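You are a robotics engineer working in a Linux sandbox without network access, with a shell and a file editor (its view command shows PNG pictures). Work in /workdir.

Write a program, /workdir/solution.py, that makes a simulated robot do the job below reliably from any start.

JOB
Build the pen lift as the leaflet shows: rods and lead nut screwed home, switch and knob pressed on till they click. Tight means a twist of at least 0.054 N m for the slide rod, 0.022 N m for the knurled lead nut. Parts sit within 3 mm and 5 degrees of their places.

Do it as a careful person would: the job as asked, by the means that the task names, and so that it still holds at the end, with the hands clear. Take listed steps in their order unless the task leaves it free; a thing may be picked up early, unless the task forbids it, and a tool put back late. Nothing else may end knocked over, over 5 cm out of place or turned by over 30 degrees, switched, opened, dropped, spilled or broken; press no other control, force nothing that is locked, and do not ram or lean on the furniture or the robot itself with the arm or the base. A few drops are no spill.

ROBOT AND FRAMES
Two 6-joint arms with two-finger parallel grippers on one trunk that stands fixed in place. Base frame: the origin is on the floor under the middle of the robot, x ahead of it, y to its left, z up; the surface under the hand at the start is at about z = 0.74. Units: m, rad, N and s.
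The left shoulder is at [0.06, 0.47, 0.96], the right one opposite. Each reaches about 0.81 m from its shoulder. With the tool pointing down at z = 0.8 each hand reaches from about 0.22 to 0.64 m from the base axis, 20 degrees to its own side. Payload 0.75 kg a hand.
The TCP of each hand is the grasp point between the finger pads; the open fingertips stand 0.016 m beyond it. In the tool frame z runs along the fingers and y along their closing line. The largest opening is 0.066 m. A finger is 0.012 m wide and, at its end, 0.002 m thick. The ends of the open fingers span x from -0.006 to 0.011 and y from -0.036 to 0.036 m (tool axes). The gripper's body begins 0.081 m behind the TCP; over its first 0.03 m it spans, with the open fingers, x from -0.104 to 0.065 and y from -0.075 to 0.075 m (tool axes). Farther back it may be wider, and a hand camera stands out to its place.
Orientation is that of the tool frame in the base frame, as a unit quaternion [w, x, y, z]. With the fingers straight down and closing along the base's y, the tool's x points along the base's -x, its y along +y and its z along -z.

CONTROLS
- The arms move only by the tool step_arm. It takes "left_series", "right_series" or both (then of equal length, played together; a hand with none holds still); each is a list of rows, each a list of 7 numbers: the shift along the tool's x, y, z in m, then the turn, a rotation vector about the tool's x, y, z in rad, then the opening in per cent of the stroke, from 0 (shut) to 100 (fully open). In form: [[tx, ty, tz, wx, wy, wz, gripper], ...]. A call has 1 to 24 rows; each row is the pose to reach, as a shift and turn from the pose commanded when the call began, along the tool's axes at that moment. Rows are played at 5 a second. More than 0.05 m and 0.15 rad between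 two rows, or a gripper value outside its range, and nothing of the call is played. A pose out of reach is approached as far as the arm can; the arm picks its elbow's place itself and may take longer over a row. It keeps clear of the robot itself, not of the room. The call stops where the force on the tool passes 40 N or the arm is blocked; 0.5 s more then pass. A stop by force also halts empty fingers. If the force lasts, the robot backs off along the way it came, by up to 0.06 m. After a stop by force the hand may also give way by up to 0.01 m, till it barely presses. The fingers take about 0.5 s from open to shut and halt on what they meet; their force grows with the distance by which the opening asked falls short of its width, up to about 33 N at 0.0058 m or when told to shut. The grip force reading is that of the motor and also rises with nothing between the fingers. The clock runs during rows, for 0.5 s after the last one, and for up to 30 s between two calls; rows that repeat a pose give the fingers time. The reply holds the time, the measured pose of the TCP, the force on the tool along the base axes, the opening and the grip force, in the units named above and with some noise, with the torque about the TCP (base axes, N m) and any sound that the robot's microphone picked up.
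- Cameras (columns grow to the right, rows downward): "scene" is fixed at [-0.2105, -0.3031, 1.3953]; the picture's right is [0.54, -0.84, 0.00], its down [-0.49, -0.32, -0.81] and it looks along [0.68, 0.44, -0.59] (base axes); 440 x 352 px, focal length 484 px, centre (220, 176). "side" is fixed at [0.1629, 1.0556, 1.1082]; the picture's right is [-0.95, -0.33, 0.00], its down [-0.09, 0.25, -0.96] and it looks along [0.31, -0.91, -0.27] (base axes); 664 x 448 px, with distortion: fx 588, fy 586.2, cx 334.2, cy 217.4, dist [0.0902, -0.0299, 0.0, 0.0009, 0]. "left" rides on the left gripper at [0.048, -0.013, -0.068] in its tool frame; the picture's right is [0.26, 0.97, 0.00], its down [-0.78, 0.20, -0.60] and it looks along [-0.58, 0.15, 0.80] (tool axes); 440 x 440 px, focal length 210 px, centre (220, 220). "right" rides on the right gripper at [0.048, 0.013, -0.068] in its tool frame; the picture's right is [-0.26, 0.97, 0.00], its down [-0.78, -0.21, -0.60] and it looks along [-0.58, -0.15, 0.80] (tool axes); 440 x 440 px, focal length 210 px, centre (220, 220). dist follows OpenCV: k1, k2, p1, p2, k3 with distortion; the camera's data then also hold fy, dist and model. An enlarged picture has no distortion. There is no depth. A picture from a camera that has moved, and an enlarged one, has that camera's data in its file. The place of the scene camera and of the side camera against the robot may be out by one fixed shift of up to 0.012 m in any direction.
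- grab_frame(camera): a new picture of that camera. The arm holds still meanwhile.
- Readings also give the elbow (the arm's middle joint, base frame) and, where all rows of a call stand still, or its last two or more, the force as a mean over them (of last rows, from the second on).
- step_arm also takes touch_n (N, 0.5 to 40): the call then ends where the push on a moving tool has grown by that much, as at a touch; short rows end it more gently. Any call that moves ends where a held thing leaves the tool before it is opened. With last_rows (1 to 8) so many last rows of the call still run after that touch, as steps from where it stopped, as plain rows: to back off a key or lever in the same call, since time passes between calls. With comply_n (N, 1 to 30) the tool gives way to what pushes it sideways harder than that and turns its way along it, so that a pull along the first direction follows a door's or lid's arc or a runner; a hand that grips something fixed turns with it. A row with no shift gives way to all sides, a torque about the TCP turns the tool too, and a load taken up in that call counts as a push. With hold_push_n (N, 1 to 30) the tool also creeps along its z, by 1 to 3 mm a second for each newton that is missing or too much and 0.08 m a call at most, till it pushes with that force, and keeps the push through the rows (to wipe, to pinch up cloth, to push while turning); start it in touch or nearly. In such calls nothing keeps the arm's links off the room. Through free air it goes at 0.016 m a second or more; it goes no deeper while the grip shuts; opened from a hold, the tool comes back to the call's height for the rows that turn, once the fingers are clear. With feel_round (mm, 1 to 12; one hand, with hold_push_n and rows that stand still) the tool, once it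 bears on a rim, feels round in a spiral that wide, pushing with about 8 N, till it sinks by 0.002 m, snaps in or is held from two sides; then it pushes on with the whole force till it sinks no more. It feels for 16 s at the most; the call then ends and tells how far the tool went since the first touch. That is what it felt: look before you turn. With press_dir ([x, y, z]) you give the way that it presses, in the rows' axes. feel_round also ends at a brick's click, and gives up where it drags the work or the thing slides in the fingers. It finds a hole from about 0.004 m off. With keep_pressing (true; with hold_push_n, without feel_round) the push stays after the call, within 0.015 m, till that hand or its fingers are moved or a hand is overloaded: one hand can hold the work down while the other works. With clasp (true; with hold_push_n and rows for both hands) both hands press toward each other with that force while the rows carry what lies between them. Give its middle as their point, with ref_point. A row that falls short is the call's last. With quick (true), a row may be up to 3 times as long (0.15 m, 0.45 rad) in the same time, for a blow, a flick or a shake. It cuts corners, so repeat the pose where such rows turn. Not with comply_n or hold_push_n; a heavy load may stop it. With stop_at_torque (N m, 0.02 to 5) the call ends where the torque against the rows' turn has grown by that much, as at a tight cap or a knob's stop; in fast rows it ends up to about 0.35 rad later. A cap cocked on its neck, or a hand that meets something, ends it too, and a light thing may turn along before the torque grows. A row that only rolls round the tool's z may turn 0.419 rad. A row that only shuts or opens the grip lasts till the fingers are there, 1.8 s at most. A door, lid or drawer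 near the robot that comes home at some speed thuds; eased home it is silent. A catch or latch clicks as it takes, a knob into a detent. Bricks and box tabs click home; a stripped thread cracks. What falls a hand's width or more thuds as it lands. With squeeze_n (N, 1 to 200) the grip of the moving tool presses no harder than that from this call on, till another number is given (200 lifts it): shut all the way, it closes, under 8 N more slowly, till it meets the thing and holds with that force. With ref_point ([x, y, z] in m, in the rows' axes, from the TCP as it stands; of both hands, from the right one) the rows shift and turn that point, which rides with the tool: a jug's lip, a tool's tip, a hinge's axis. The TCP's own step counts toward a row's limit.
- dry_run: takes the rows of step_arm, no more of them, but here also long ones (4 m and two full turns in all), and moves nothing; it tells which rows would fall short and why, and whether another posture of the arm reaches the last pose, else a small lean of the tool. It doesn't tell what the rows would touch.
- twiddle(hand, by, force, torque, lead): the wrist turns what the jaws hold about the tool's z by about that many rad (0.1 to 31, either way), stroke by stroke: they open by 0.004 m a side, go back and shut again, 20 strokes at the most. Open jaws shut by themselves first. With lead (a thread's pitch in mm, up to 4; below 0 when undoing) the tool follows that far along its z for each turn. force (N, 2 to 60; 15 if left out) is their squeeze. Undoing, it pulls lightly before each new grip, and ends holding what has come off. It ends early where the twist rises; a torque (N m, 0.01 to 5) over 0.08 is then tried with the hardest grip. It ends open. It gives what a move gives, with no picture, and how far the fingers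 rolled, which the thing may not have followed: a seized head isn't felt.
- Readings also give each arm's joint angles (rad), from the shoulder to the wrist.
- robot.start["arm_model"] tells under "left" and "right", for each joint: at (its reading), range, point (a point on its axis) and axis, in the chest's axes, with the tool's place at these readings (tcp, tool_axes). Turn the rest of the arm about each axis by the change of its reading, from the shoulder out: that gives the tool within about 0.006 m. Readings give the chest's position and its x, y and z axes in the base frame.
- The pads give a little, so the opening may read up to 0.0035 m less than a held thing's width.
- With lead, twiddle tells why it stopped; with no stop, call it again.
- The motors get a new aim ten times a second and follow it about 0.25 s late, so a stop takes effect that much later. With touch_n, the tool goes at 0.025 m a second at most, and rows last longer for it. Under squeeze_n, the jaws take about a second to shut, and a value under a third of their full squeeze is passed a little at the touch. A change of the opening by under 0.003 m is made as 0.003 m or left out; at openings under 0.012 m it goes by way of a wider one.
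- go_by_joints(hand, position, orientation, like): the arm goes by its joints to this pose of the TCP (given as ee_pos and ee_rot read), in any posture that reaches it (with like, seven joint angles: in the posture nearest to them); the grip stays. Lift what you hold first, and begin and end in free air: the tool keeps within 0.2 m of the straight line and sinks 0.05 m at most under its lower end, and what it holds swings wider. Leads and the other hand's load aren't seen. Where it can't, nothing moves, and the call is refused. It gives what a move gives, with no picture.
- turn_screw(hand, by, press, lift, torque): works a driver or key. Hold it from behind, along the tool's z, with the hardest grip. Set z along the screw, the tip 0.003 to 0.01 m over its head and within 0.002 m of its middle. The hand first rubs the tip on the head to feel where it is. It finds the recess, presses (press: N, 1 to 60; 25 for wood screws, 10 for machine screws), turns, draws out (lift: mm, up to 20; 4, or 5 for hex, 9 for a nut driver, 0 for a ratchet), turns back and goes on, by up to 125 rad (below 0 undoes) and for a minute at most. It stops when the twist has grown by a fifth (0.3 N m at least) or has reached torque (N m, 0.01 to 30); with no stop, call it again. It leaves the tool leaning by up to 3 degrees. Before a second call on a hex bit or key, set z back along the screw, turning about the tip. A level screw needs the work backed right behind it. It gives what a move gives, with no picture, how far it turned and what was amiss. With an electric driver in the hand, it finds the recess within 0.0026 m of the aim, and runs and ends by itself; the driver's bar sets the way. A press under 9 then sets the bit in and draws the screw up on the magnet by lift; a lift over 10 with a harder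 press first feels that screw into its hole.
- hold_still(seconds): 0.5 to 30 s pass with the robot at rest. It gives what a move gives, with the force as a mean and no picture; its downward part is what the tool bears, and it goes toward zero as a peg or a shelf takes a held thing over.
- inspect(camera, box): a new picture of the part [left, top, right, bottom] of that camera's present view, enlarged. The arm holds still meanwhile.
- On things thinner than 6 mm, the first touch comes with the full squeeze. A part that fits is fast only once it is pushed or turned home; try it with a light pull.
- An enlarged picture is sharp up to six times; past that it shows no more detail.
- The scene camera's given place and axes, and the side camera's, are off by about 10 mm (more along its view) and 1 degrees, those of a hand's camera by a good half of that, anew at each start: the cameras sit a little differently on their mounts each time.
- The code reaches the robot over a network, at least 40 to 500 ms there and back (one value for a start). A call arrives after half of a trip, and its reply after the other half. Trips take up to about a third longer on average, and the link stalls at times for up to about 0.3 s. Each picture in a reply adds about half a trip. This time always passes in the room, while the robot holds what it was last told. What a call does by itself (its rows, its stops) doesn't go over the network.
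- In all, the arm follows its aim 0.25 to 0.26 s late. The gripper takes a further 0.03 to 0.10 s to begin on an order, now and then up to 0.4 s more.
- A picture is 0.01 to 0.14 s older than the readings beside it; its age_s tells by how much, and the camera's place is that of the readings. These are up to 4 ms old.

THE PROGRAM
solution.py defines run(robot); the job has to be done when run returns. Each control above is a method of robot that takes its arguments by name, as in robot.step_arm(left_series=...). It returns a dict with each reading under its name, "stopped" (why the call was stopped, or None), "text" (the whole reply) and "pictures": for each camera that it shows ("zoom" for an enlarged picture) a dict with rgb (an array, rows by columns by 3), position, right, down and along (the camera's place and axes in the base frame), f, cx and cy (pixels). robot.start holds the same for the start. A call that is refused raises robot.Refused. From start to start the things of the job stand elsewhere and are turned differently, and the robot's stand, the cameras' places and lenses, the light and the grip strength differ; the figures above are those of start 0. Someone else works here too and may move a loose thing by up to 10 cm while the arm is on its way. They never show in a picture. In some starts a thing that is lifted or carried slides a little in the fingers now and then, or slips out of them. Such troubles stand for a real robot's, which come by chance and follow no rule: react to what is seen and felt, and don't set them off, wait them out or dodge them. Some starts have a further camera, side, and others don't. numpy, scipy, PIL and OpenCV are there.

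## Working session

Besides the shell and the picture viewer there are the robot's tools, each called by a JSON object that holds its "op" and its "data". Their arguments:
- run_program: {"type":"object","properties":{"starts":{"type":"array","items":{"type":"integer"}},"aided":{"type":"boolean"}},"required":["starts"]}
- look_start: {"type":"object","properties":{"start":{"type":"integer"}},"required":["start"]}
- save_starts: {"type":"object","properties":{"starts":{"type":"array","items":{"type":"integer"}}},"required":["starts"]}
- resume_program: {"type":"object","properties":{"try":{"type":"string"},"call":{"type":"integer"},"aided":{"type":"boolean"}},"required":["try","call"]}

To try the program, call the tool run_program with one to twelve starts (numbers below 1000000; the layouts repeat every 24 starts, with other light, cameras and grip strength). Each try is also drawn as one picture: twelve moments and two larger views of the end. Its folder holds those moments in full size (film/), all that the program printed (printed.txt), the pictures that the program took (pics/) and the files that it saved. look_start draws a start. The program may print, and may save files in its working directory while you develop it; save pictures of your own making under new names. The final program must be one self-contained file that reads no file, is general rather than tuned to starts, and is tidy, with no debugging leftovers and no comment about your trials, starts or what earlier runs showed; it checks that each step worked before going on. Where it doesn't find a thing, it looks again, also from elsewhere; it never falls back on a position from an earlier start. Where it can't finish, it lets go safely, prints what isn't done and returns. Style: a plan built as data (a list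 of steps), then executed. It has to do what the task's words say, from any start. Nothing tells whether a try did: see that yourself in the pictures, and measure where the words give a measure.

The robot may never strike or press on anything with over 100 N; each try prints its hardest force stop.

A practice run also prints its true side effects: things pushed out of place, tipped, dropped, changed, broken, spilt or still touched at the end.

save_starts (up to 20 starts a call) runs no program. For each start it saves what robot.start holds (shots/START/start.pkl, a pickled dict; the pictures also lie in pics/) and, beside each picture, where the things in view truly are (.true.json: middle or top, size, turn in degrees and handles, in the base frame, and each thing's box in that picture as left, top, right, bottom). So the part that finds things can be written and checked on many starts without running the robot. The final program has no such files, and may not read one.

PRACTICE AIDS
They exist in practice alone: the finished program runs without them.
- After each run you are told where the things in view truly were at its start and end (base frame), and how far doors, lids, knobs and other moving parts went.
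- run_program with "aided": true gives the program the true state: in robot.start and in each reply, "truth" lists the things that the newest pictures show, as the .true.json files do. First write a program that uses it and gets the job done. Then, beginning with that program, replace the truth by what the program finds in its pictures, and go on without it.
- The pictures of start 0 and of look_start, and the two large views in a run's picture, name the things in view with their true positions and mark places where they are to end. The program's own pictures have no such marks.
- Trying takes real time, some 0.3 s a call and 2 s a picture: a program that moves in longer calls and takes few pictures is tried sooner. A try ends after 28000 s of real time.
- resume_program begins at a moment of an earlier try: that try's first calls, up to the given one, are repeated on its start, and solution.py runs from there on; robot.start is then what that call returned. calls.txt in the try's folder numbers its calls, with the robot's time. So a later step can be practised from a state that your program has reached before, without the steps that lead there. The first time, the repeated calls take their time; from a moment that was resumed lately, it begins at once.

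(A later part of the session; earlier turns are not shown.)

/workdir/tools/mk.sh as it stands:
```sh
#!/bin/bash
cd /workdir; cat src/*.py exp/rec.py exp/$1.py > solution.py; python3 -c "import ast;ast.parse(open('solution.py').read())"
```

```bash
cd /workdir && sed -n 261,520p src/m_build.py
```

```text
                except (Trouble, self.robot.Refused) as error:
                    print(f"While clearing away: {error}.")


# ---------------------------------------------------------------- building

class Builder(Handler):
    def prepare(self):
        """Uncovers hidden parts, clears the ground round the pen lift, and draws the base within reach."""
        bench = self.bench
        for arm in self.laden():
            self.put_down(arm)
        for cover in bench.loose(BRIDGE) + bench.loose(CARRIAGE):
            under = [thing for thing in bench.loose() if cover.covers(thing)]
            if not cover.moved and (under or any(bench.lacks(step.kind) for step in PLAN)):
                place = cover.middle
                self.put_down(self.pick(self.choose([cover])))
                cover.moved = norm(cover.middle - place) > 0.01
                bench.things = [thing for thing in bench.things if thing not in under]
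                self.search(self.overview(place))
                return False
        goal = working_place(bench, self.left)
        way = np.vstack([apply(blend(bench.base.pose, goal, s), BASE.shape.skin) for s in np.linspace(0, 1, 5)])
        bench.planned = [(bench.assembly(PLAN), goal)]
        moves = norm(goal - bench.base.pose) > 0.005
        for thing in bench.loose():
            if thing.kind.name in HOLDERS or thing.moved or norm(thing.middle - goal[:3, 3]) > 0.2:
                continue
            in_the_way = moves and thing.kind.shape.distance(apply(inv(thing.pose), way)).min() < 0.008
            with bench.as_planned():
                grasp = best_grasp(bench, self.arms, [thing])
            if in_the_way or thing.kind is not MOTOR and (grasp is None or grasp.cost > 3.5):
                thing.moved = True
                grasp = self.choose([thing])
                thing.moved, grasp.thing.moved = grasp.thing.moved, True
                self.put_down(self.pick(grasp))
                return False
        if moves:
            self.slide_base(goal)
        self.find_base()
        return True

    def slide_base(self, goal):
        bench = self.bench
        grasps = [g for arm in self.arms for g in grasps_of(arm, bench.base)
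                  if arm.joints_for(goal @ inv(g.hold)) is not None and g.is_free(bench)]
        if not grasps:
            raise Trouble("there is no room to take the base")
        arm = self.pick(min(grasps, key=lambda g: g.cost + 25 * max(g.arm.kin.stretch(g.pose) - 0.85, 0)))
        end = goal @ inv(bench.base.hold)
        for pose, lift in ((arm.pose, 5 * MM), (end, 5 * MM), (end, 0)):
            arm.glide(shifted(pose, EZ * lift), False, 4 * MM)
        bench.bare |= BASE.shape.distance(apply(inv(bench.base.pose), table_grid(bench.CELL, bench.level))
                                          .reshape(-1, 3)).reshape(bench.bare.shape) < 0.012
        bench.move_base(goal)
        self.let_go(arm)
        self.withdraw(arm, HOVER)

    def fit_part(self, step):
        """One move of a part towards its place; True once it is there and fast."""
        bench = self.bench
        if self.fitting:
            return self.check_fit(step, *self.fitting)
        if not self.laden():
            if not bench.loose(step.kind):
                self.look_for(step.kind)
            if not bench.loose(step.kind):
                raise GivingUp(f"no {step.kind.name} is to be found")
            self.pick(self.choose(bench.loose(step.kind), step))
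        arm = self.laden()[0]
        thing = arm.load
        is_ready = arm is self.left and thing.kind is step.kind and arm.width > thing.width - 2.5 * MM
        way = is_ready and way_in(bench, arm, step, thing.hold, arm.width)
        if way:
            _, seat, fall = way
            home = self.line_up(arm, bench.assembly(), bench.base.pose, bench.base.pose @ seat, step.entries[0])
            self.fitting = thing, seat, fall
            self.drive_home(arm, home, step, fall)
        else:
            self.put_down(arm)
        return False

    def drive_home(self, arm, home, step, fall):
        thing = arm.load
        arm.clicked, thing.is_fast = thing.is_fast, step.finish == "release"
        entries = step.entries[step.entries > fall] - fall
        thing.is_fast = getattr(self, step.finish)(arm, shifted(home, EZ * fall), entries, step)
        thing.attempts += 1
        self.withdraw(arm, 0.045)

    def check_fit(self, step, thing, seat, fall):
        """Looks whether the part is home; takes hold of it again if it isn't."""
        arm, bench = self.left, self.bench
        thing.pose = bench.base.pose @ seat
        seen = self.height_in_place(thing, seat, step.entries[0])
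        if seen is None:
            self.fitting = None
            raise Trouble(f"the {step.kind.name} is not in its place", thing)
        height, view = seen
        if thing.kind is MOTOR and label_shares([tint(view)], thing.pose)[0] < 0.3:
            if not turn_to_label(thing, [view] + self.close_ups([thing])):
                self.fitting = None
                return False
        if height < 2.2 * MM and (thing.is_fast or thing.attempts > (1 if step.lead else 3)):
            if not thing.is_fast:
                print(f"The {step.kind.name} looks home, but could not be felt or heard to be fast.")
            thing.seat, self.fitting = seat, None
            bench.move_base(bench.base.pose)
            return True
        log("again", height / MM, thing.is_fast)  #D
        thing.pose = shifted(bench.base.pose @ seat, EZ * height)
        home = bench.base.pose @ seat @ inv(thing.first_hold)
        self.travel(arm, shifted(home, EZ * (max(step.entries[0], height + 0.03) + 0.01)), thing.width + 12 * MM)
        arm.settle(shifted(home, EZ * max(height, fall)), within=MM, tries=2)
        arm.grip(0)
        if abs(arm.width - thing.width) > 2.5 * MM:
            raise Trouble(f"the {step.kind.name} is not between the fingers")
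        arm.load, thing.hold = thing, inv(arm.pose) @ thing.pose
        if thing.turns:
            thing.turns = float(np.clip(THREAD_TURNS - (height - 0.5 * MM) / step.lead, 0, thing.turns))
        self.drive_home(arm, shifted(arm.pose, -EZ * height), step, fall)
        return False

    def release(self, arm, home, entries, step):
        """Slides the part down as far as the hand has room, and lets go."""
        self.slide_in(arm, home, entries)
        arm.glide(home, False, 5 * MM, push=1.5)
        log("down", ((arm.pose - home) @ arm.load.hold)[:3, 3] / MM)  #D
        if self.height(arm, home) > 3 * MM:
            self.wiggle(arm, home, 2.5 * MM)
            arm.glide(home, False, 5 * MM, push=1.5)
            log("down again", ((arm.pose - home) @ arm.load.hold)[:3, 3] / MM)  #D
        self.let_go(arm)
        return True

    def screw(self, arm, home, entries, step):
        """Turns the part down its thread, the last of the way in short strokes, till the fingers slip round it."""
        thing, side = arm.load, arm.kin.side
        if not thing.turns:
            self.slide_in(arm, home, entries, ends_on_thread=True)
        place, angle, height = home @ thing.hold, arm.reach(home)[5], self.height(arm, home)
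        short, twists = 7 * MM / thing.width, []

        def pose_at(roll, h):
            return place @ frame(EZ * h, turn(-EZ * side * (roll - angle))) @ inv(thing.hold)

        def rolls_within(by):
            """The wrist's angles over a turn by this much, as far as its range and the room allow."""
            end = np.clip(arm.q[5] + side * by, -2.9, 2.9)
            rolls = np.linspace(arm.q[5], end, 2 + int(abs(end - arm.q[5]) / 0.12))
            rooms = [self.bench.room(arm, [pose_at(roll, height + 4 * MM)], arm.width) for roll in rolls[1:]]
            return rolls[:1 + [room is None or room < -1.5 * MM for room in rooms + [None]].index(True)]

        def sweep(by, sink=0.0, push=0.0):
            rolls = rolls_within(by)
            turns = np.abs(rolls - rolls[0]) / (2 * np.pi)
            poses = [pose_at(roll, height - sink * n) for roll, n in zip(rolls, turns)]
            arm.follow([arm.reach(pose) for pose in poses[::-3][::-1]], False, push, quick=True)
            return turns[-1]

        if not thing.turns:
            thing.turns = 0.01
            thing.turns += sweep(6, step.lead, push=2.0)
            height = self.height(arm, home)
            if thing.kind is ROD:
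                arm.glide(pose_at(arm.q[5], height + 4 * MM), False)
                log("pulled", thing.turns, height / MM, (self.height(arm, home) - height) / MM)  #D
            if self.height(arm, home) > height + 2.9 * MM:
                height += 3 * MM
                sweep(-6)
                thing.turns = 0.0
                raise Trouble(f"the thread of the {thing.kind.name} has not caught")
        for _ in range(60):
            arm.grip(thing.width + 7 * MM, squeeze_n=200)
            stroke = max(2 * np.pi * (THREAD_TURNS - 0.2 - thing.turns), short)
            if stroke == short and not twists or np.ptp(rolls_within(stroke)) < min(stroke, 2) - 0.05:
                thing.hold = thing.hold @ frame(EZ * (apply(inv(thing.hold), PADS) - thing.kind.pinches[0][0]))
                sweep(-6)
                at = shifted(place, EZ * max(THREAD_TURNS - thing.turns, 0) * step.lead)
                place, twists = shifted(place, self.drift_of(arm, thing.kind, at)), []
                arm.settle(pose_at(arm.q[5], height), within=0.8 * MM, tries=1)
            arm.grip(0, squeeze_n=step.squeeze)
            if abs(arm.width - thing.width) > 3 * MM:
                raise Trouble(f"the {thing.kind.name} is not between the fingers")
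            sink = step.lead * (thing.turns < THREAD_TURNS)
            turns = sweep(stroke, sink)
            thing.turns, height = thing.turns + turns, height - turns * sink
            if stroke == short:
                twists.append(arm.reply[arm.hand + "_torque"][2])
            log("turned", thing.turns, ((arm.pose @ thing.hold)[:3, 3] - place[:3, 3]) / MM, arm.reply["left_torque"][2], 0.0)  #D
            is_tight = thing.turns > THREAD_TURNS + 0.4 and len(twists) >= 5 and np.mean(twists[-5:]) > 0.075
            if is_tight or thing.turns > THREAD_TURNS + 1.8:
                break
        self.let_go(arm, 7 * MM)
        return is_tight

    def drift_of(self, arm, kind, pose):
        """How far to the side of a pose on the pen lift a part is seen."""
        view = arm.look_at(apply(pose, kind.shape.skin), 7 * MM)
        screens = [(self.bench.assembly(), self.bench.base.pose)]
        fit = best_fit([view], kind.shape, [pose], spread(2, 0.3, 0.1, 0.5), 5 * MM, screens,
                       apply(inv(pose) @ arm.pose, PADS), cell=0.5 * MM)
        show("drift " + kind.name, view, kind.shape, fit, pose)  #D
        return (fit.pivot - apply(arm.pose, PADS)) * [1, 1, 0] * (fit.support > 0.4)

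    def snap(self, arm, home, entries, step):
        """Presses the part into a shallow pocket till it clicks; where it lands on the rim, tries next to it."""
        tip = arm.load.hold[:3, 3]
        for x, y in ((-0.3, 0), (-1.1, 0), (0.5, 0), (-0.3, 0.9), (-0.3, -0.9), (-1.9, 0), (1.3, 0)):
            if not arm.clicked:
                goal = aim = home @ frame([x * MM, y * MM, 0])
                arm.settle(shifted(goal, EZ * (entries[0] + 5 * MM)), tip, 0.7 * MM, 3)
                for height in (entries[0] + 3 * MM, entries[0] + MM, entries[0] - MM, 0):
                    arm.glide(shifted(aim, EZ * height), False)
                    aim = shifted(aim, 0.7 * (apply(goal, tip) - apply(arm.pose, tip)) * [1, 1, 0])
                    log("eased", x, y, (apply(arm.pose, tip) - apply(goal, tip)) / MM)  #D
                arm.press_until_click(shifted(goal, EZ * self.height(arm, goal)), 15)
        if not arm.clicked:
            raise Trouble(f"the {step.kind.name} does not go in")
        self.let_go(arm)
        return True

    def press(self, arm, home, entries, step):
        """Presses the part on until it clicks: first in the grip, then with the fingertips on its top."""
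        place = home @ arm.load.hold
        self.slide_in(arm, home, entries)
        arm.glide(home, False, 2 * MM, push=2.0)
        self.wiggle(arm, home, 2 * MM)
        height = self.height(arm, home)
        log("press from", height / MM)  #D
        arm.press_until_click(shifted(home, EZ * height), 12)
        self.let_go(arm)
        if not arm.clicked:
            self.withdraw(arm, 0.02)
            R = tool_axes(np.arctan2(arm.pose[0, 1], -arm.pose[1, 1]))
            top = frame(place[:3, 3] + EZ * (step.kind.height + height) - R @ PADS, R)
            arm.grip(9.5 * MM)
            arm.settle(shifted(top, EZ * 6 * MM), within=0.8 * MM)
            arm.glide(top, False, 2 * MM, push=2.0)
            arm.press_until_click(shifted(top, EZ * (arm.pose - top)[2, 3]), 27)
        return arm.clicked


def run(robot):
    builder, left = Builder(robot), list(PLAN)
    try:
        builder.survey()
        save(builder, "s")  #D
        builder.attempt(builder.prepare)
        while left:
            save(builder, len(PLAN) - len(left))  #D
            builder.attempt(builder.fit_part, left[0])
            print(f"Step {left[0].number}: the {left.pop(0).kind.name} is in place.")
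    except (Trouble, GivingUp, robot.Refused) as error:
        print(f"Stopping: {error}. Not fitted: {', '.join(step.kind.name for step in left)}.")
        fail()  #D
    builder.finish()
```

```bash
cd /workdir && rm -rf /tmp/src_035 && cp -r src /tmp/src_035 && tools/mk.sh e15 && wc -l solution.py && cat tools/sum.py
```

```text
2726 solution.py
import sys,glob,re,collections,numpy as np
for d in sorted(glob.glob(f'/workdir/runs/{sys.argv[1]}*')):
    T=open(d+'/log.txt').read().split('\n'); out=[]; tw=[]
    for l in T:
        m=re.search(r'turned (\S+) \[.*\] (\S+) (\S+)',l)
        if m: tw.append([float(x) for x in m.groups()])
        m=re.search(r'placed (slide rod|lead nut) ',l)
        if m and tw:
            a=np.array(tw); tw=[]; pre=a[(a[:,0]<6.0)]; out.append('%.1f:%.2f/%.2f'%(a[-1,0],a[-5:,1].mean(),pre[:,1].mean() if len(pre) else -1))
    heard=collections.Counter(re.findall(r"'heard': '([^']*)'",'\n'.join(T)))
    pl=[(m[0][:3],float(m[1]),float(m[2].split()[-1])) for m in re.findall(r'placed (\D+) sup (\S+) n \d+ \[([^\]]*)\]','\n'.join(T))]
    print(d.split('start')[1],*out,dict(heard),[p for p in pl if p[0] in('swi','kno')],'min',min(pl,key=lambda p:p[1]) if pl else '', 'again',sum('again' in l and 'down' not in l for l in T),T[-2][-22:])
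```

{"op": "run_program", "data": {"starts": [130,131,132,133,134,135,136,137,138,139]}}

```text
start 130: the program ran to its end; ended at 2067 s after 907 calls; force stops 0; side effects: none; picture: runs/035_start130/film.png
truly, at the start (base frame, m): pen lift base middle [0.475, 0.223, 0.755], turned -86.0 degrees; lead screw motor middle [0.447, 0.612, 0.817], turned 70.0 degrees; pen carriage middle [0.379, 0.429, 0.759], turned -90.0 degrees; stop sleeve middle [0.571, 0.593, 0.757], turned 179.0 degrees; linear bearing middle [0.584, -0.117, 0.749], turned -90.0 degrees; rubber bumper middle [0.588, 0.219, 0.745], turned 60.0 degrees; stop sleeve middle [0.45, 0.462, 0.766], turned -90.0 degrees; linear bearing middle [0.523, -0.099, 0.763], turned -3.0 degrees; rubber bumper middle [0.47, 0.0, 0.754], turned -90.0 degrees; top bridge middle [0.382, 0.072, 0.76], turned 90.0 degrees; red-sealed bearing middle [0.47, -0.056, 0.758], turned -90.0 degrees; plotter pen middle [0.453, 0.375, 0.803], turned -90.0 degrees; copper pen weight middle [0.353, -0.136, 0.754], turned -130.0 degrees; slide rod middle [0.517, 0.442, 0.81], turned -90.0 degrees; slide rod middle [0.517, 0.377, 0.81], turned -90.0 degrees; knurled lead nut middle [0.609, -0.166, 0.748], turned -13.0 degrees
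truly, at the end (base frame, m): pen lift base middle [0.474, 0.223, 0.755], turned -86.0 degrees; lead screw motor middle [0.484, 0.224, 0.831], turned -86.0 degrees; pen carriage middle [0.463, 0.222, 0.814], turned -86.0 degrees; stop sleeve middle [0.487, 0.172, 0.787], turned 45.0 degrees; linear bearing middle [0.48, 0.276, 0.823], turned 15.0 degrees; rubber bumper middle [0.487, 0.172, 0.842], turned 111.0 degrees; stop sleeve middle [0.48, 0.276, 0.787], turned 130.0 degrees; linear bearing middle [0.487, 0.172, 0.823], turned 149.0 degrees; rubber bumper middle [0.48, 0.276, 0.842], turned -65.0 degrees; top bridge middle [0.484, 0.224, 0.881], turned 94.0 degrees; red-sealed bearing middle [0.484, 0.224, 0.886], turned -30.0 degrees; plotter pen middle [0.442, 0.221, 0.812], turned -178.0 degrees; copper pen weight middle [0.442, 0.221, 0.833], turned -102.0 degrees; slide rod middle [0.487, 0.172, 0.824], turned 116.0 degrees; slide rod middle [0.48, 0.276, 0.824], turned 117.0 degrees; knurled lead nut middle [0.484, 0.224, 0.828], turned 56.0 degrees
Step 2: the motor is in place.
Step 3: the slide rod is in place.
Step 3: the slide rod is in place.
Trying again: the stop sleeve is not where it was.
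Step 4: the stop sleeve is in place.
Step 4: the stop sleeve is in place.
Step 5: the carriage is in place.
Step 6: the linear bearing is in place.
Step 6: the linear bearing is in place.
Step 7: the lead nut is in place.
Step 7: the switch is in place.
Step 8: the bumper is in place.
Step 8: the bumper is in place.
Step 9: the bridge is in place.
Step 10: the red bearing is in place.
Step 11: the knob is in place.
Step 12: the pen is in place.
Step 13: the weight is in place.

start 131: the program ran to its end; ended at 2223 s after 975 calls; force stops 0; side effects: none; picture: runs/035_start131/film.png
truly, at the start (base frame, m): pen lift base middle [0.511, 0.135, 0.755], turned -103.0 degrees; lead screw motor middle [0.671, 0.481, 0.817], turned -134.0 degrees; pen carriage middle [0.369, 0.34, 0.759], turned -86.0 degrees; stop sleeve middle [0.331, 0.457, 0.766], turned -55.0 degrees; linear bearing middle [0.515, -0.132, 0.763], turned 125.0 degrees; rubber bumper middle [0.623, -0.056, 0.745], turned -82.0 degrees; stop sleeve middle [0.438, 0.378, 0.766], turned -86.0 degrees; linear bearing middle [0.54, 0.005, 0.754], turned 65.0 degrees; rubber bumper middle [0.47, -0.1, 0.754], turned -90.0 degrees; top bridge middle [0.406, -0.103, 0.763], turned 77.0 degrees; red-sealed bearing middle [0.47, -0.156, 0.758], turned -90.0 degrees; plotter pen middle [0.447, 0.291, 0.803], turned -86.0 degrees; copper pen weight middle [0.594, -0.17, 0.747], turned -1.0 degrees; slide rod middle [0.507, 0.362, 0.81], turned -86.0 degrees; slide rod middle [0.511, 0.297, 0.81], turned -86.0 degrees; knurled lead nut middle [0.592, -0.306, 0.748], turned -39.0 degrees
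truly, at the end (base frame, m): pen lift base middle [0.472, 0.148, 0.755], turned -102.0 degrees; lead screw motor middle [0.482, 0.146, 0.831], turned -102.0 degrees; pen carriage middle [0.461, 0.15, 0.814], turned -101.0 degrees; stop sleeve middle [0.492, 0.197, 0.787], turned 29.0 degrees; linear bearing middle [0.471, 0.095, 0.823], turned -158.0 degrees; rubber bumper middle [0.492, 0.197, 0.842], turned -128.0 degrees; stop sleeve middle [0.471, 0.095, 0.787], turned 55.0 degrees; linear bearing middle [0.492, 0.197, 0.823], turned 90.0 degrees; rubber bumper middle [0.471, 0.095, 0.842], turned 127.0 degrees; top bridge middle [0.482, 0.146, 0.881], turned -101.0 degrees; red-sealed bearing middle [0.482, 0.146, 0.886], turned 0.0 degrees; plotter pen middle [0.44, 0.154, 0.812], turned 176.0 degrees; copper pen weight middle [0.439, 0.153, 0.833], turned -2.0 degrees; slide rod middle [0.472, 0.095, 0.824], turned 106.0 degrees; slide rod middle [0.492, 0.197, 0.824], turned 105.0 degrees; knurled lead nut middle [0.482, 0.146, 0.828], turned -11.0 degrees
Trying again: the motor does not go in.
Step 2: the motor is in place.
Step 3: the slide rod is in place.
Step 3: the slide rod is in place.
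Step 4: the stop sleeve is in place.
Step 4: the stop sleeve is in place.
Step 5: the carriage is in place.
Step 6: the linear bearing is in place.
Step 6: the linear bearing is in place.
Step 7: the lead nut is in place.
Step 7: the switch is in place.
Step 8: the bumper is in place.
Step 8: the bumper is in place.
Step 9: the bridge is in place.
Step 10: the red bearing is in place.
Step 11: the knob is in place.
Step 12: the pen is in place.
Step 13: the weight is in place.

start 132: the program ran to its end; ended at 1034 s after 573 calls; force stops 0; side effects: pl nut is still touched; picture: runs/035_start132/film.png
truly, at the start (base frame, m): pen lift base middle [0.425, 0.288, 0.755], turned -80.0 degrees; lead screw motor middle [0.527, 0.678, 0.817], turned -156.0 degrees; pen carriage middle [0.337, 0.492, 0.759], turned -90.0 degrees; stop sleeve middle [0.592, 0.566, 0.757], turned 52.0 degrees; linear bearing middle [0.293, -0.04, 0.763], turned -115.0 degrees; rubber bumper middle [0.339, -0.136, 0.745], turned -109.0 degrees; stop sleeve middle [0.408, 0.525, 0.766], turned -90.0 degrees; linear bearing middle [0.535, -0.063, 0.749], turned 90.0 degrees; rubber bumper middle [0.42, 0.05, 0.754], turned -90.0 degrees; top bridge middle [0.494, 0.117, 0.76], turned 47.0 degrees; red-sealed bearing middle [0.42, -0.006, 0.758], turned -90.0 degrees; plotter pen middle [0.412, 0.438, 0.803], turned -90.0 degrees; copper pen weight middle [0.583, -0.108, 0.747], turned 32.0 degrees; slide rod middle [0.476, 0.505, 0.81], turned -90.0 degrees; slide rod middle [0.476, 0.44, 0.81], turned -90.0 degrees; knurled lead nut middle [0.283, -0.084, 0.753], turned 97.0 degrees
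truly, at the end (base frame, m): pen lift base middle [0.423, 0.288, 0.755], turned -80.0 degrees; lead screw motor middle [0.434, 0.29, 0.831], turned -80.0 degrees; pen carriage middle [0.413, 0.286, 0.814], turned -80.0 degrees; stop sleeve middle [0.443, 0.238, 0.787], turned 68.0 degrees; linear bearing middle [0.443, 0.238, 0.822], turned -115.0 degrees; rubber bumper middle [0.339, -0.136, 0.745], turned -109.0 degrees; stop sleeve middle [0.424, 0.341, 0.787], turned 99.0 degrees; linear bearing middle [0.424, 0.341, 0.822], turned -159.0 degrees; rubber bumper middle [0.42, 0.05, 0.754], turned -90.0 degrees; top bridge middle [0.494, 0.117, 0.76], turned 48.0 degrees; red-sealed bearing middle [0.42, -0.006, 0.758], turned -90.0 degrees; plotter pen middle [0.412, 0.438, 0.803], turned -90.0 degrees; copper pen weight middle [0.583, -0.108, 0.747], turned 32.0 degrees; slide rod middle [0.443, 0.238, 0.824], turned 101.0 degrees; slide rod middle [0.424, 0.34, 0.824], turned 124.0 degrees; knurled lead nut middle [0.288, -0.568, 1.012], turned -142.0 degrees
Step 2: the motor is in place.
Step 3: the slide rod is in place.
Step 3: the slide rod is in place.
Step 4: the stop sleeve is in place.
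Step 4: the stop sleeve is in place.
Step 5: the carriage is in place.
Step 6: the linear bearing is in place.
Step 6: the linear bearing is in place.
Trying again: the lead nut is not where it was.
Trying again: there is no place to set the lead nut down.
Trying again: there is no place to set the lead nut down.
Trying again: there is no place to set the lead nut down.
Trying again: there is no place to set the lead nut down.
Trying again: there is no place to set the lead nut down.
Trying again: there is no place to set the lead nut down.
Trying again: there is no place to set the lead nut down.
Trying again: there is no place to set the lead nut down.
Trying again: there is no place to set the lead nut down.
Trying again: there is no place to set the lead nut down.
Trying again: there is no place to set the lead nut down.
Trying again: there is no place to set the lead nut down.
Trying again: there is no place to set the lead nut down.
Trying again: there is no place to set the lead nut down.
Trying again: there is no place to set the lead nut down.
Trying again: there is no place to set the lead nut down.
Trying again: there is no place to set the lead nut down.
Trying again: there is no place to set the lead nut down.
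Trying again: there is no place to set the lead nut down.
Trying again: there is no place to set the lead nut down.
Trying again: there is no place to set the lead nut down.
Trying again: there is no place to set the lead nut down.
Trying again: there is no place to set the lead nut down.
Stopping: there is no place to set the lead nut down. Not fitted: lead nut, switch, bumper, bumper, bridge, red bearing, knob, pen, weight.
While clearing away: there is no place to set the lead nut down.

start 133: the program ran to its end; ended at 1693 s after 895 calls; force stops 0; side effects: none; picture: runs/035_start133/film.png
truly, at the start (base frame, m): pen lift base middle [0.44, 0.171, 0.755], turned -90.0 degrees; lead screw motor middle [0.538, 0.321, 0.817], turned -111.0 degrees; pen carriage middle [0.322, 0.394, 0.759], turned -85.0 degrees; stop sleeve middle [0.334, 0.266, 0.757], turned -18.0 degrees; linear bearing middle [0.558, 0.068, 0.754], turned 147.0 degrees; rubber bumper middle [0.295, -0.108, 0.754], turned 109.0 degrees; stop sleeve middle [0.39, 0.432, 0.766], turned -85.0 degrees; linear bearing middle [0.422, 0.061, 0.754], turned -108.0 degrees; rubber bumper middle [0.42, -0.05, 0.754], turned -90.0 degrees; top bridge middle [0.337, 0.027, 0.759], turned -74.0 degrees; red-sealed bearing middle [0.42, -0.106, 0.758], turned -90.0 degrees; plotter pen middle [0.401, 0.346, 0.803], turned -85.0 degrees; copper pen weight middle [0.609, -0.105, 0.747], turned -93.0 degrees; slide rod middle [0.46, 0.418, 0.81], turned -85.0 degrees; slide rod middle [0.465, 0.353, 0.81], turned -85.0 degrees; knurled lead nut middle [0.543, 0.221, 0.748], turned -139.0 degrees
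truly, at the end (base frame, m): pen lift base middle [0.437, 0.173, 0.755], turned -88.0 degrees; lead screw motor middle [0.447, 0.174, 0.831], turned -89.0 degrees; pen carriage middle [0.426, 0.174, 0.814], turned -89.0 degrees; stop sleeve middle [0.448, 0.122, 0.787], turned -83.0 degrees; linear bearing middle [0.445, 0.226, 0.823], turned -172.0 degrees; rubber bumper middle [0.448, 0.122, 0.842], turned 171.0 degrees; stop sleeve middle [0.445, 0.226, 0.787], turned 109.0 degrees; linear bearing middle [0.448, 0.122, 0.823], turned -145.0 degrees; rubber bumper middle [0.445, 0.226, 0.842], turned 165.0 degrees; top bridge middle [0.447, 0.174, 0.881], turned -88.0 degrees; red-sealed bearing middle [0.447, 0.174, 0.886], turned -91.0 degrees; plotter pen middle [0.404, 0.174, 0.812], turned -174.0 degrees; copper pen weight middle [0.404, 0.174, 0.833], turned -141.0 degrees; slide rod middle [0.445, 0.226, 0.824], turned 123.0 degrees; slide rod middle [0.448, 0.122, 0.824], turned 99.0 degrees; knurled lead nut middle [0.447, 0.174, 0.828], turned 72.0 degrees
Step 2: the motor is in place.
Step 3: the slide rod is in place.
Step 3: the slide rod is in place.
Step 4: the stop sleeve is in place.
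Step 4: the stop sleeve is in place.
Step 5: the carriage is in place.
Step 6: the linear bearing is in place.
Step 6: the linear bearing is in place.
Step 7: the lead nut is in place.
Step 7: the switch is in place.
Step 8: the bumper is in place.
Step 8: the bumper is in place.
Step 9: the bridge is in place.
Step 10: the red bearing is in place.
Step 11: the knob is in place.
Step 12: the pen is in place.
Step 13: the weight is in place.

start 134: the program ran to its end; ended at 1853 s after 964 calls; force stops 0; side effects: none; picture: runs/035_start134/film.png
truly, at the start (base frame, m): pen lift base middle [0.419, 0.072, 0.755], turned -97.0 degrees; lead screw motor middle [0.493, 0.455, 0.817], turned 41.0 degrees; pen carriage middle [0.34, 0.326, 0.759], turned -87.0 degrees; stop sleeve middle [0.481, 0.334, 0.766], turned -13.0 degrees; linear bearing middle [0.531, -0.039, 0.754], turned -71.0 degrees; rubber bumper middle [0.481, -0.245, 0.754], turned 73.0 degrees; stop sleeve middle [0.415, 0.324, 0.766], turned -90.0 degrees; linear bearing middle [0.569, -0.284, 0.754], turned 41.0 degrees; rubber bumper middle [0.41, -0.153, 0.754], turned -88.0 degrees; top bridge middle [0.322, -0.223, 0.76], turned 66.0 degrees; red-sealed bearing middle [0.412, -0.209, 0.758], turned -88.0 degrees; plotter pen middle [0.418, 0.237, 0.803], turned -90.0 degrees; copper pen weight middle [0.432, -0.053, 0.753], turned 107.0 degrees; slide rod middle [0.483, 0.304, 0.81], turned -90.0 degrees; slide rod middle [0.482, 0.239, 0.81], turned -90.0 degrees; knurled lead nut middle [0.447, -0.332, 0.748], turned -174.0 degrees
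truly, at the end (base frame, m): pen lift base middle [0.409, 0.087, 0.755], turned -97.0 degrees; lead screw motor middle [0.419, 0.086, 0.831], turned -98.0 degrees; pen carriage middle [0.398, 0.089, 0.814], turned -98.0 degrees; stop sleeve middle [0.425, 0.137, 0.787], turned -175.0 degrees; linear bearing middle [0.412, 0.034, 0.823], turned -19.0 degrees; rubber bumper middle [0.425, 0.138, 0.842], turned 123.0 degrees; stop sleeve middle [0.412, 0.034, 0.787], turned 80.0 degrees; linear bearing middle [0.425, 0.138, 0.823], turned 71.0 degrees; rubber bumper middle [0.412, 0.035, 0.842], turned -149.0 degrees; top bridge middle [0.419, 0.086, 0.881], turned 83.0 degrees; red-sealed bearing middle [0.419, 0.086, 0.886], turned -154.0 degrees; plotter pen middle [0.377, 0.092, 0.812], turned -5.0 degrees; copper pen weight middle [0.377, 0.092, 0.833], turned 174.0 degrees; slide rod middle [0.425, 0.137, 0.824], turned 106.0 degrees; slide rod middle [0.412, 0.034, 0.824], turned 86.0 degrees; knurled lead nut middle [0.419, 0.086, 0.828], turned -42.0 degrees
Step 2: the motor is in place.
Step 3: the slide rod is in place.
Step 3: the slide rod is in place.
Step 4: the stop sleeve is in place.
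Step 4: the stop sleeve is in place.
Step 5: the carriage is in place.
Step 6: the linear bearing is in place.
Step 6: the linear bearing is in place.
Step 7: the lead nut is in place.
Step 7: the switch is in place.
Step 8: the bumper is in place.
Step 8: the bumper is in place.
Step 9: the bridge is in place.
Step 10: the red bearing is in place.
Step 11: the knob is in place.
Step 12: the pen is in place.
Step 13: the weight is in place.

start 135: the program ran to its end; ended at 1837 s after 919 calls; force stops 0; side effects: none; picture: runs/035_start135/film.png
truly, at the start (base frame, m): pen lift base middle [0.467, 0.213, 0.755], turned -85.0 degrees; lead screw motor middle [0.471, 0.619, 0.817], turned -135.0 degrees; pen carriage middle [0.402, 0.441, 0.759], turned -90.0 degrees; stop sleeve middle [0.59, 0.315, 0.757], turned -123.0 degrees; linear bearing middle [0.311, 0.179, 0.754], turned 26.0 degrees; rubber bumper middle [0.566, 0.03, 0.751], turned -15.0 degrees; stop sleeve middle [0.473, 0.474, 0.766], turned -90.0 degrees; linear bearing middle [0.611, 0.262, 0.754], turned -68.0 degrees; rubber bumper middle [0.471, 0.0, 0.754], turned -90.0 degrees; top bridge middle [0.417, 0.007, 0.76], turned 17.0 degrees; red-sealed bearing middle [0.47, -0.056, 0.758], turned -90.0 degrees; plotter pen middle [0.476, 0.387, 0.803], turned -90.0 degrees; copper pen weight middle [0.461, -0.164, 0.747], turned 16.0 degrees; slide rod middle [0.541, 0.453, 0.81], turned -90.0 degrees; slide rod middle [0.54, 0.388, 0.81], turned -90.0 degrees; knurled lead nut middle [0.598, 0.156, 0.748], turned 157.0 degrees
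truly, at the end (base frame, m): pen lift base middle [0.464, 0.213, 0.755], turned -85.0 degrees; lead screw motor middle [0.474, 0.214, 0.831], turned -85.0 degrees; pen carriage middle [0.453, 0.212, 0.814], turned -85.0 degrees; stop sleeve middle [0.479, 0.163, 0.787], turned -91.0 degrees; linear bearing middle [0.479, 0.162, 0.823], turned -140.0 degrees; rubber bumper middle [0.469, 0.266, 0.842], turned -121.0 degrees; stop sleeve middle [0.469, 0.265, 0.787], turned -73.0 degrees; linear bearing middle [0.469, 0.266, 0.823], turned -51.0 degrees; rubber bumper middle [0.478, 0.162, 0.842], turned -65.0 degrees; top bridge middle [0.474, 0.214, 0.881], turned 95.0 degrees; red-sealed bearing middle [0.474, 0.214, 0.886], turned 6.0 degrees; plotter pen middle [0.431, 0.21, 0.812], turned -176.0 degrees; copper pen weight middle [0.431, 0.21, 0.833], turned 78.0 degrees; slide rod middle [0.479, 0.162, 0.824], turned 85.0 degrees; slide rod middle [0.469, 0.266, 0.824], turned 117.0 degrees; knurled lead nut middle [0.474, 0.214, 0.828], turned 79.0 degrees
Step 2: the motor is in place.
Step 3: the slide rod is in place.
Step 3: the slide rod is in place.
Step 4: the stop sleeve is in place.
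Step 4: the stop sleeve is in place.
Step 5: the carriage is in place.
Step 6: the linear bearing is in place.
Step 6: the linear bearing is in place.
Step 7: the lead nut is in place.
Step 7: the switch is in place.
Step 8: the bumper is in place.
Step 8: the bumper is in place.
Step 9: the bridge is in place.
Step 10: the red bearing is in place.
Step 11: the knob is in place.
Step 12: the pen is in place.
Step 13: the weight is in place.

start 136: the program ran to its end; ended at 1905 s after 994 calls; force stops 0; side effects: none; picture: runs/035_start136/film.png
truly, at the start (base frame, m): pen lift base middle [0.476, 0.131, 0.755], turned -98.0 degrees; lead screw motor middle [0.593, 0.327, 0.817], turned -2.0 degrees; pen carriage middle [0.387, 0.342, 0.759], turned -90.0 degrees; stop sleeve middle [0.593, 0.518, 0.757], turned -4.0 degrees; linear bearing middle [0.596, 0.165, 0.754], turned -20.0 degrees; rubber bumper middle [0.466, -0.316, 0.745], turned -33.0 degrees; stop sleeve middle [0.458, 0.375, 0.766], turned -90.0 degrees; linear bearing middle [0.501, -0.191, 0.763], turned -142.0 degrees; rubber bumper middle [0.47, -0.1, 0.754], turned -90.0 degrees; top bridge middle [0.595, -0.19, 0.751], turned 123.0 degrees; red-sealed bearing middle [0.47, -0.156, 0.758], turned -90.0 degrees; plotter pen middle [0.462, 0.288, 0.803], turned -90.0 degrees; copper pen weight middle [0.444, -0.023, 0.756], turned -131.0 degrees; slide rod middle [0.526, 0.355, 0.81], turned -90.0 degrees; slide rod middle [0.526, 0.29, 0.81], turned -90.0 degrees; knurled lead nut middle [0.608, -0.319, 0.748], turned -78.0 degrees
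truly, at the end (base frame, m): pen lift base middle [0.472, 0.132, 0.755], turned -99.0 degrees; lead screw motor middle [0.482, 0.131, 0.831], turned -98.0 degrees; pen carriage middle [0.461, 0.134, 0.814], turned -99.0 degrees; stop sleeve middle [0.473, 0.079, 0.787], turned 1.0 degrees; linear bearing middle [0.474, 0.079, 0.823], turned 47.0 degrees; rubber bumper middle [0.489, 0.182, 0.842], turned 144.0 degrees; stop sleeve middle [0.489, 0.182, 0.787], turned 24.0 degrees; linear bearing middle [0.489, 0.182, 0.823], turned -122.0 degrees; rubber bumper middle [0.473, 0.079, 0.842], turned 7.0 degrees; top bridge middle [0.482, 0.13, 0.881], turned 81.0 degrees; red-sealed bearing middle [0.482, 0.131, 0.886], turned 23.0 degrees; plotter pen middle [0.44, 0.137, 0.812], turned 172.0 degrees; copper pen weight middle [0.44, 0.136, 0.833], turned -124.0 degrees; slide rod middle [0.489, 0.182, 0.824], turned 104.0 degrees; slide rod middle [0.474, 0.079, 0.824], turned 61.0 degrees; knurled lead nut middle [0.482, 0.131, 0.828], turned -178.0 degrees
Step 2: the motor is in place.
Step 3: the slide rod is in place.
Step 3: the slide rod is in place.
Step 4: the stop sleeve is in place.
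Step 4: the stop sleeve is in place.
Step 5: the carriage is in place.
Step 6: the linear bearing is in place.
Step 6: the linear bearing is in place.
Step 7: the lead nut is in place.
Trying again: the switch is not where it was.
Step 7: the switch is in place.
Step 8: the bumper is in place.
Step 8: the bumper is in place.
Step 9: the bridge is in place.
Step 10: the red bearing is in place.
Step 11: the knob is in place.
Step 12: the pen is in place.
Step 13: the weight is in place.

start 137: the program ran to its end; ended at 1883 s after 951 calls; force stops 0; side effects: none; picture: runs/035_start137/film.png
truly, at the start (base frame, m): pen lift base middle [0.476, 0.131, 0.755], turned -90.0 degrees; lead screw motor middle [0.49, 0.446, 0.826], turned 2.0 degrees; pen carriage middle [0.369, 0.338, 0.759], turned -92.0 degrees; stop sleeve middle [0.453, 0.501, 0.757], turned -69.0 degrees; linear bearing middle [0.527, -0.157, 0.763], turned 113.0 degrees; rubber bumper middle [0.572, 0.071, 0.745], turned -9.0 degrees; stop sleeve middle [0.441, 0.369, 0.766], turned -92.0 degrees; linear bearing middle [0.629, -0.037, 0.754], turned -72.0 degrees; rubber bumper middle [0.47, -0.1, 0.754], turned -90.0 degrees; top bridge middle [0.428, -0.058, 0.761], turned -17.0 degrees; red-sealed bearing middle [0.47, -0.156, 0.758], turned -90.0 degrees; plotter pen middle [0.442, 0.282, 0.803], turned -92.0 degrees; copper pen weight middle [0.588, -0.167, 0.747], turned -40.0 degrees; slide rod middle [0.508, 0.347, 0.81], turned -92.0 degrees; slide rod middle [0.506, 0.282, 0.81], turned -92.0 degrees; knurled lead nut middle [0.393, -0.301, 0.748], turned 54.0 degrees
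truly, at the end (base frame, m): pen lift base middle [0.459, 0.142, 0.755], turned -89.0 degrees; lead screw motor middle [0.469, 0.142, 0.831], turned -89.0 degrees; pen carriage middle [0.448, 0.142, 0.814], turned -89.0 degrees; stop sleeve middle [0.467, 0.195, 0.787], turned 45.0 degrees; linear bearing middle [0.47, 0.09, 0.823], turned -84.0 degrees; rubber bumper middle [0.47, 0.091, 0.842], turned -138.0 degrees; stop sleeve middle [0.47, 0.09, 0.787], turned 75.0 degrees; linear bearing middle [0.468, 0.194, 0.823], turned 131.0 degrees; rubber bumper middle [0.467, 0.195, 0.842], turned -156.0 degrees; top bridge middle [0.469, 0.142, 0.881], turned -89.0 degrees; red-sealed bearing middle [0.469, 0.142, 0.886], turned -122.0 degrees; plotter pen middle [0.427, 0.142, 0.812], turned -177.0 degrees; copper pen weight middle [0.427, 0.142, 0.833], turned -15.0 degrees; slide rod middle [0.47, 0.09, 0.824], turned 90.0 degrees; slide rod middle [0.468, 0.194, 0.824], turned 89.0 degrees; knurled lead nut middle [0.469, 0.142, 0.828], turned -4.0 degrees
Step 2: the motor is in place.
Step 3: the slide rod is in place.
Step 3: the slide rod is in place.
Step 4: the stop sleeve is in place.
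Step 4: the stop sleeve is in place.
Step 5: the carriage is in place.
Step 6: the linear bearing is in place.
Step 6: the linear bearing is in place.
Step 7: the lead nut is in place.
Step 7: the switch is in place.
Step 8: the bumper is in place.
Step 8: the bumper is in place.
Step 9: the bridge is in place.
Step 10: the red bearing is in place.
Step 11: the knob is in place.
Step 12: the pen is in place.
Step 13: the weight is in place.

start 138: the program ran to its end; ended at 2278 s after 1002 calls; force stops 0; side effects: none; picture: runs/035_start138/film.png
truly, at the start (base frame, m): pen lift base middle [0.457, 0.184, 0.755], turned -76.0 degrees; lead screw motor middle [0.4, 0.519, 0.826], turned -6.0 degrees; pen carriage middle [0.324, 0.403, 0.759], turned -92.0 degrees; stop sleeve middle [0.597, 0.442, 0.757], turned -80.0 degrees; linear bearing middle [0.572, -0.166, 0.754], turned 156.0 degrees; rubber bumper middle [0.517, -0.014, 0.75], turned 36.0 degrees; stop sleeve middle [0.396, 0.434, 0.766], turned -92.0 degrees; linear bearing middle [0.301, -0.153, 0.763], turned 171.0 degrees; rubber bumper middle [0.42, -0.05, 0.754], turned -90.0 degrees; top bridge middle [0.37, -0.011, 0.759], turned -120.0 degrees; red-sealed bearing middle [0.42, -0.106, 0.758], turned -90.0 degrees; plotter pen middle [0.397, 0.346, 0.803], turned -92.0 degrees; copper pen weight middle [0.449, 0.051, 0.752], turned 79.0 degrees; slide rod middle [0.463, 0.411, 0.81], turned -92.0 degrees; slide rod middle [0.461, 0.346, 0.81], turned -92.0 degrees; knurled lead nut middle [0.508, 0.03, 0.757], turned -29.0 degrees
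truly, at the end (base frame, m): pen lift base middle [0.453, 0.186, 0.755], turned -75.0 degrees; lead screw motor middle [0.463, 0.188, 0.831], turned -76.0 degrees; pen carriage middle [0.443, 0.183, 0.814], turned -75.0 degrees; stop sleeve middle [0.45, 0.238, 0.787], turned -122.0 degrees; linear bearing middle [0.45, 0.239, 0.823], turned -19.0 degrees; rubber bumper middle [0.45, 0.238, 0.842], turned -39.0 degrees; stop sleeve middle [0.477, 0.138, 0.787], turned -165.0 degrees; linear bearing middle [0.476, 0.138, 0.823], turned -86.0 degrees; rubber bumper middle [0.476, 0.138, 0.842], turned -23.0 degrees; top bridge middle [0.463, 0.188, 0.881], turned -75.0 degrees; red-sealed bearing middle [0.463, 0.188, 0.886], turned 139.0 degrees; plotter pen middle [0.422, 0.178, 0.812], turned 167.0 degrees; copper pen weight middle [0.422, 0.179, 0.833], turned 179.0 degrees; slide rod middle [0.476, 0.138, 0.824], turned 103.0 degrees; slide rod middle [0.45, 0.238, 0.824], turned 102.0 degrees; knurled lead nut middle [0.463, 0.188, 0.828], turned -139.0 degrees
Step 2: the motor is in place.
Step 3: the slide rod is in place.
Step 3: the slide rod is in place.
Step 4: the stop sleeve is in place.
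Step 4: the stop sleeve is in place.
Step 5: the carriage is in place.
Step 6: the linear bearing is in place.
Trying again: the linear bearing is not where it was.
Step 6: the linear bearing is in place.
Step 7: the lead nut is in place.
Step 7: the switch is in place.
Step 8: the bumper is in place.
Step 8: the bumper is in place.
Step 9: the bridge is in place.
Step 10: the red bearing is in place.
Step 11: the knob is in place.
Step 12: the pen is in place.
Trying again: the left arm was stopped: stopped in row 7 (left hand): the held thing left the tool; the commanded pose is now the measured one.
Step 13: the weight is in place.

start 139: the program ran to its end; ended at 2015 s after 917 calls; force stops 0; side effects: none; picture: runs/035_start139/film.png
truly, at the start (base frame, m): pen lift base middle [0.436, 0.169, 0.755], turned -90.0 degrees; lead screw motor middle [0.335, 0.579, 0.817], turned 60.0 degrees; pen carriage middle [0.316, 0.343, 0.759], turned -92.0 degrees; stop sleeve middle [0.566, 0.247, 0.757], turned -104.0 degrees; linear bearing middle [0.47, -0.094, 0.763], turned 170.0 degrees; rubber bumper middle [0.544, 0.079, 0.745], turned 88.0 degrees; stop sleeve middle [0.408, 0.425, 0.766], turned -90.0 degrees; linear bearing middle [0.547, -0.031, 0.754], turned -134.0 degrees; rubber bumper middle [0.42, -0.05, 0.754], turned -91.0 degrees; top bridge middle [0.385, 0.0, 0.755], turned 88.0 degrees; red-sealed bearing middle [0.42, -0.106, 0.758], turned -90.0 degrees; plotter pen middle [0.412, 0.338, 0.803], turned -90.0 degrees; copper pen weight middle [0.496, 0.021, 0.756], turned -56.0 degrees; slide rod middle [0.476, 0.405, 0.81], turned -90.0 degrees; slide rod middle [0.476, 0.34, 0.81], turned -90.0 degrees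; knurled lead nut middle [0.273, -0.048, 0.751], turned -96.0 degrees
truly, at the end (base frame, m): pen lift base middle [0.433, 0.169, 0.755], turned -90.0 degrees; lead screw motor middle [0.443, 0.17, 0.831], turned -91.0 degrees; pen carriage middle [0.423, 0.17, 0.814], turned -90.0 degrees; stop sleeve middle [0.443, 0.118, 0.787], turned -60.0 degrees; linear bearing middle [0.443, 0.118, 0.823], turned -124.0 degrees; rubber bumper middle [0.443, 0.222, 0.842], turned 161.0 degrees; stop sleeve middle [0.443, 0.221, 0.787], turned 131.0 degrees; linear bearing middle [0.443, 0.222, 0.823], turned 26.0 degrees; rubber bumper middle [0.443, 0.118, 0.842], turned -55.0 degrees; top bridge middle [0.443, 0.169, 0.881], turned -90.0 degrees; red-sealed bearing middle [0.443, 0.17, 0.886], turned -167.0 degrees; plotter pen middle [0.401, 0.171, 0.812], turned 178.0 degrees; copper pen weight middle [0.401, 0.171, 0.833], turned -66.0 degrees; slide rod middle [0.443, 0.117, 0.824], turned 91.0 degrees; slide rod middle [0.443, 0.221, 0.824], turned 113.0 degrees; knurled lead nut middle [0.443, 0.17, 0.828], turned 3.0 degrees
Step 2: the motor is in place.
Step 3: the slide rod is in place.
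Step 3: the slide rod is in place.
Step 4: the stop sleeve is in place.
Step 4: the stop sleeve is in place.
Step 5: the carriage is in place.
Step 6: the linear bearing is in place.
Step 6: the linear bearing is in place.
Step 7: the lead nut is in place.
Step 7: the switch is in place.
Step 8: the bumper is in place.
Step 8: the bumper is in place.
Step 9: the bridge is in place.
Step 10: the red bearing is in place.
Step 11: the knob is in place.
Step 12: the pen is in place.
Step 13: the weight is in place.
```

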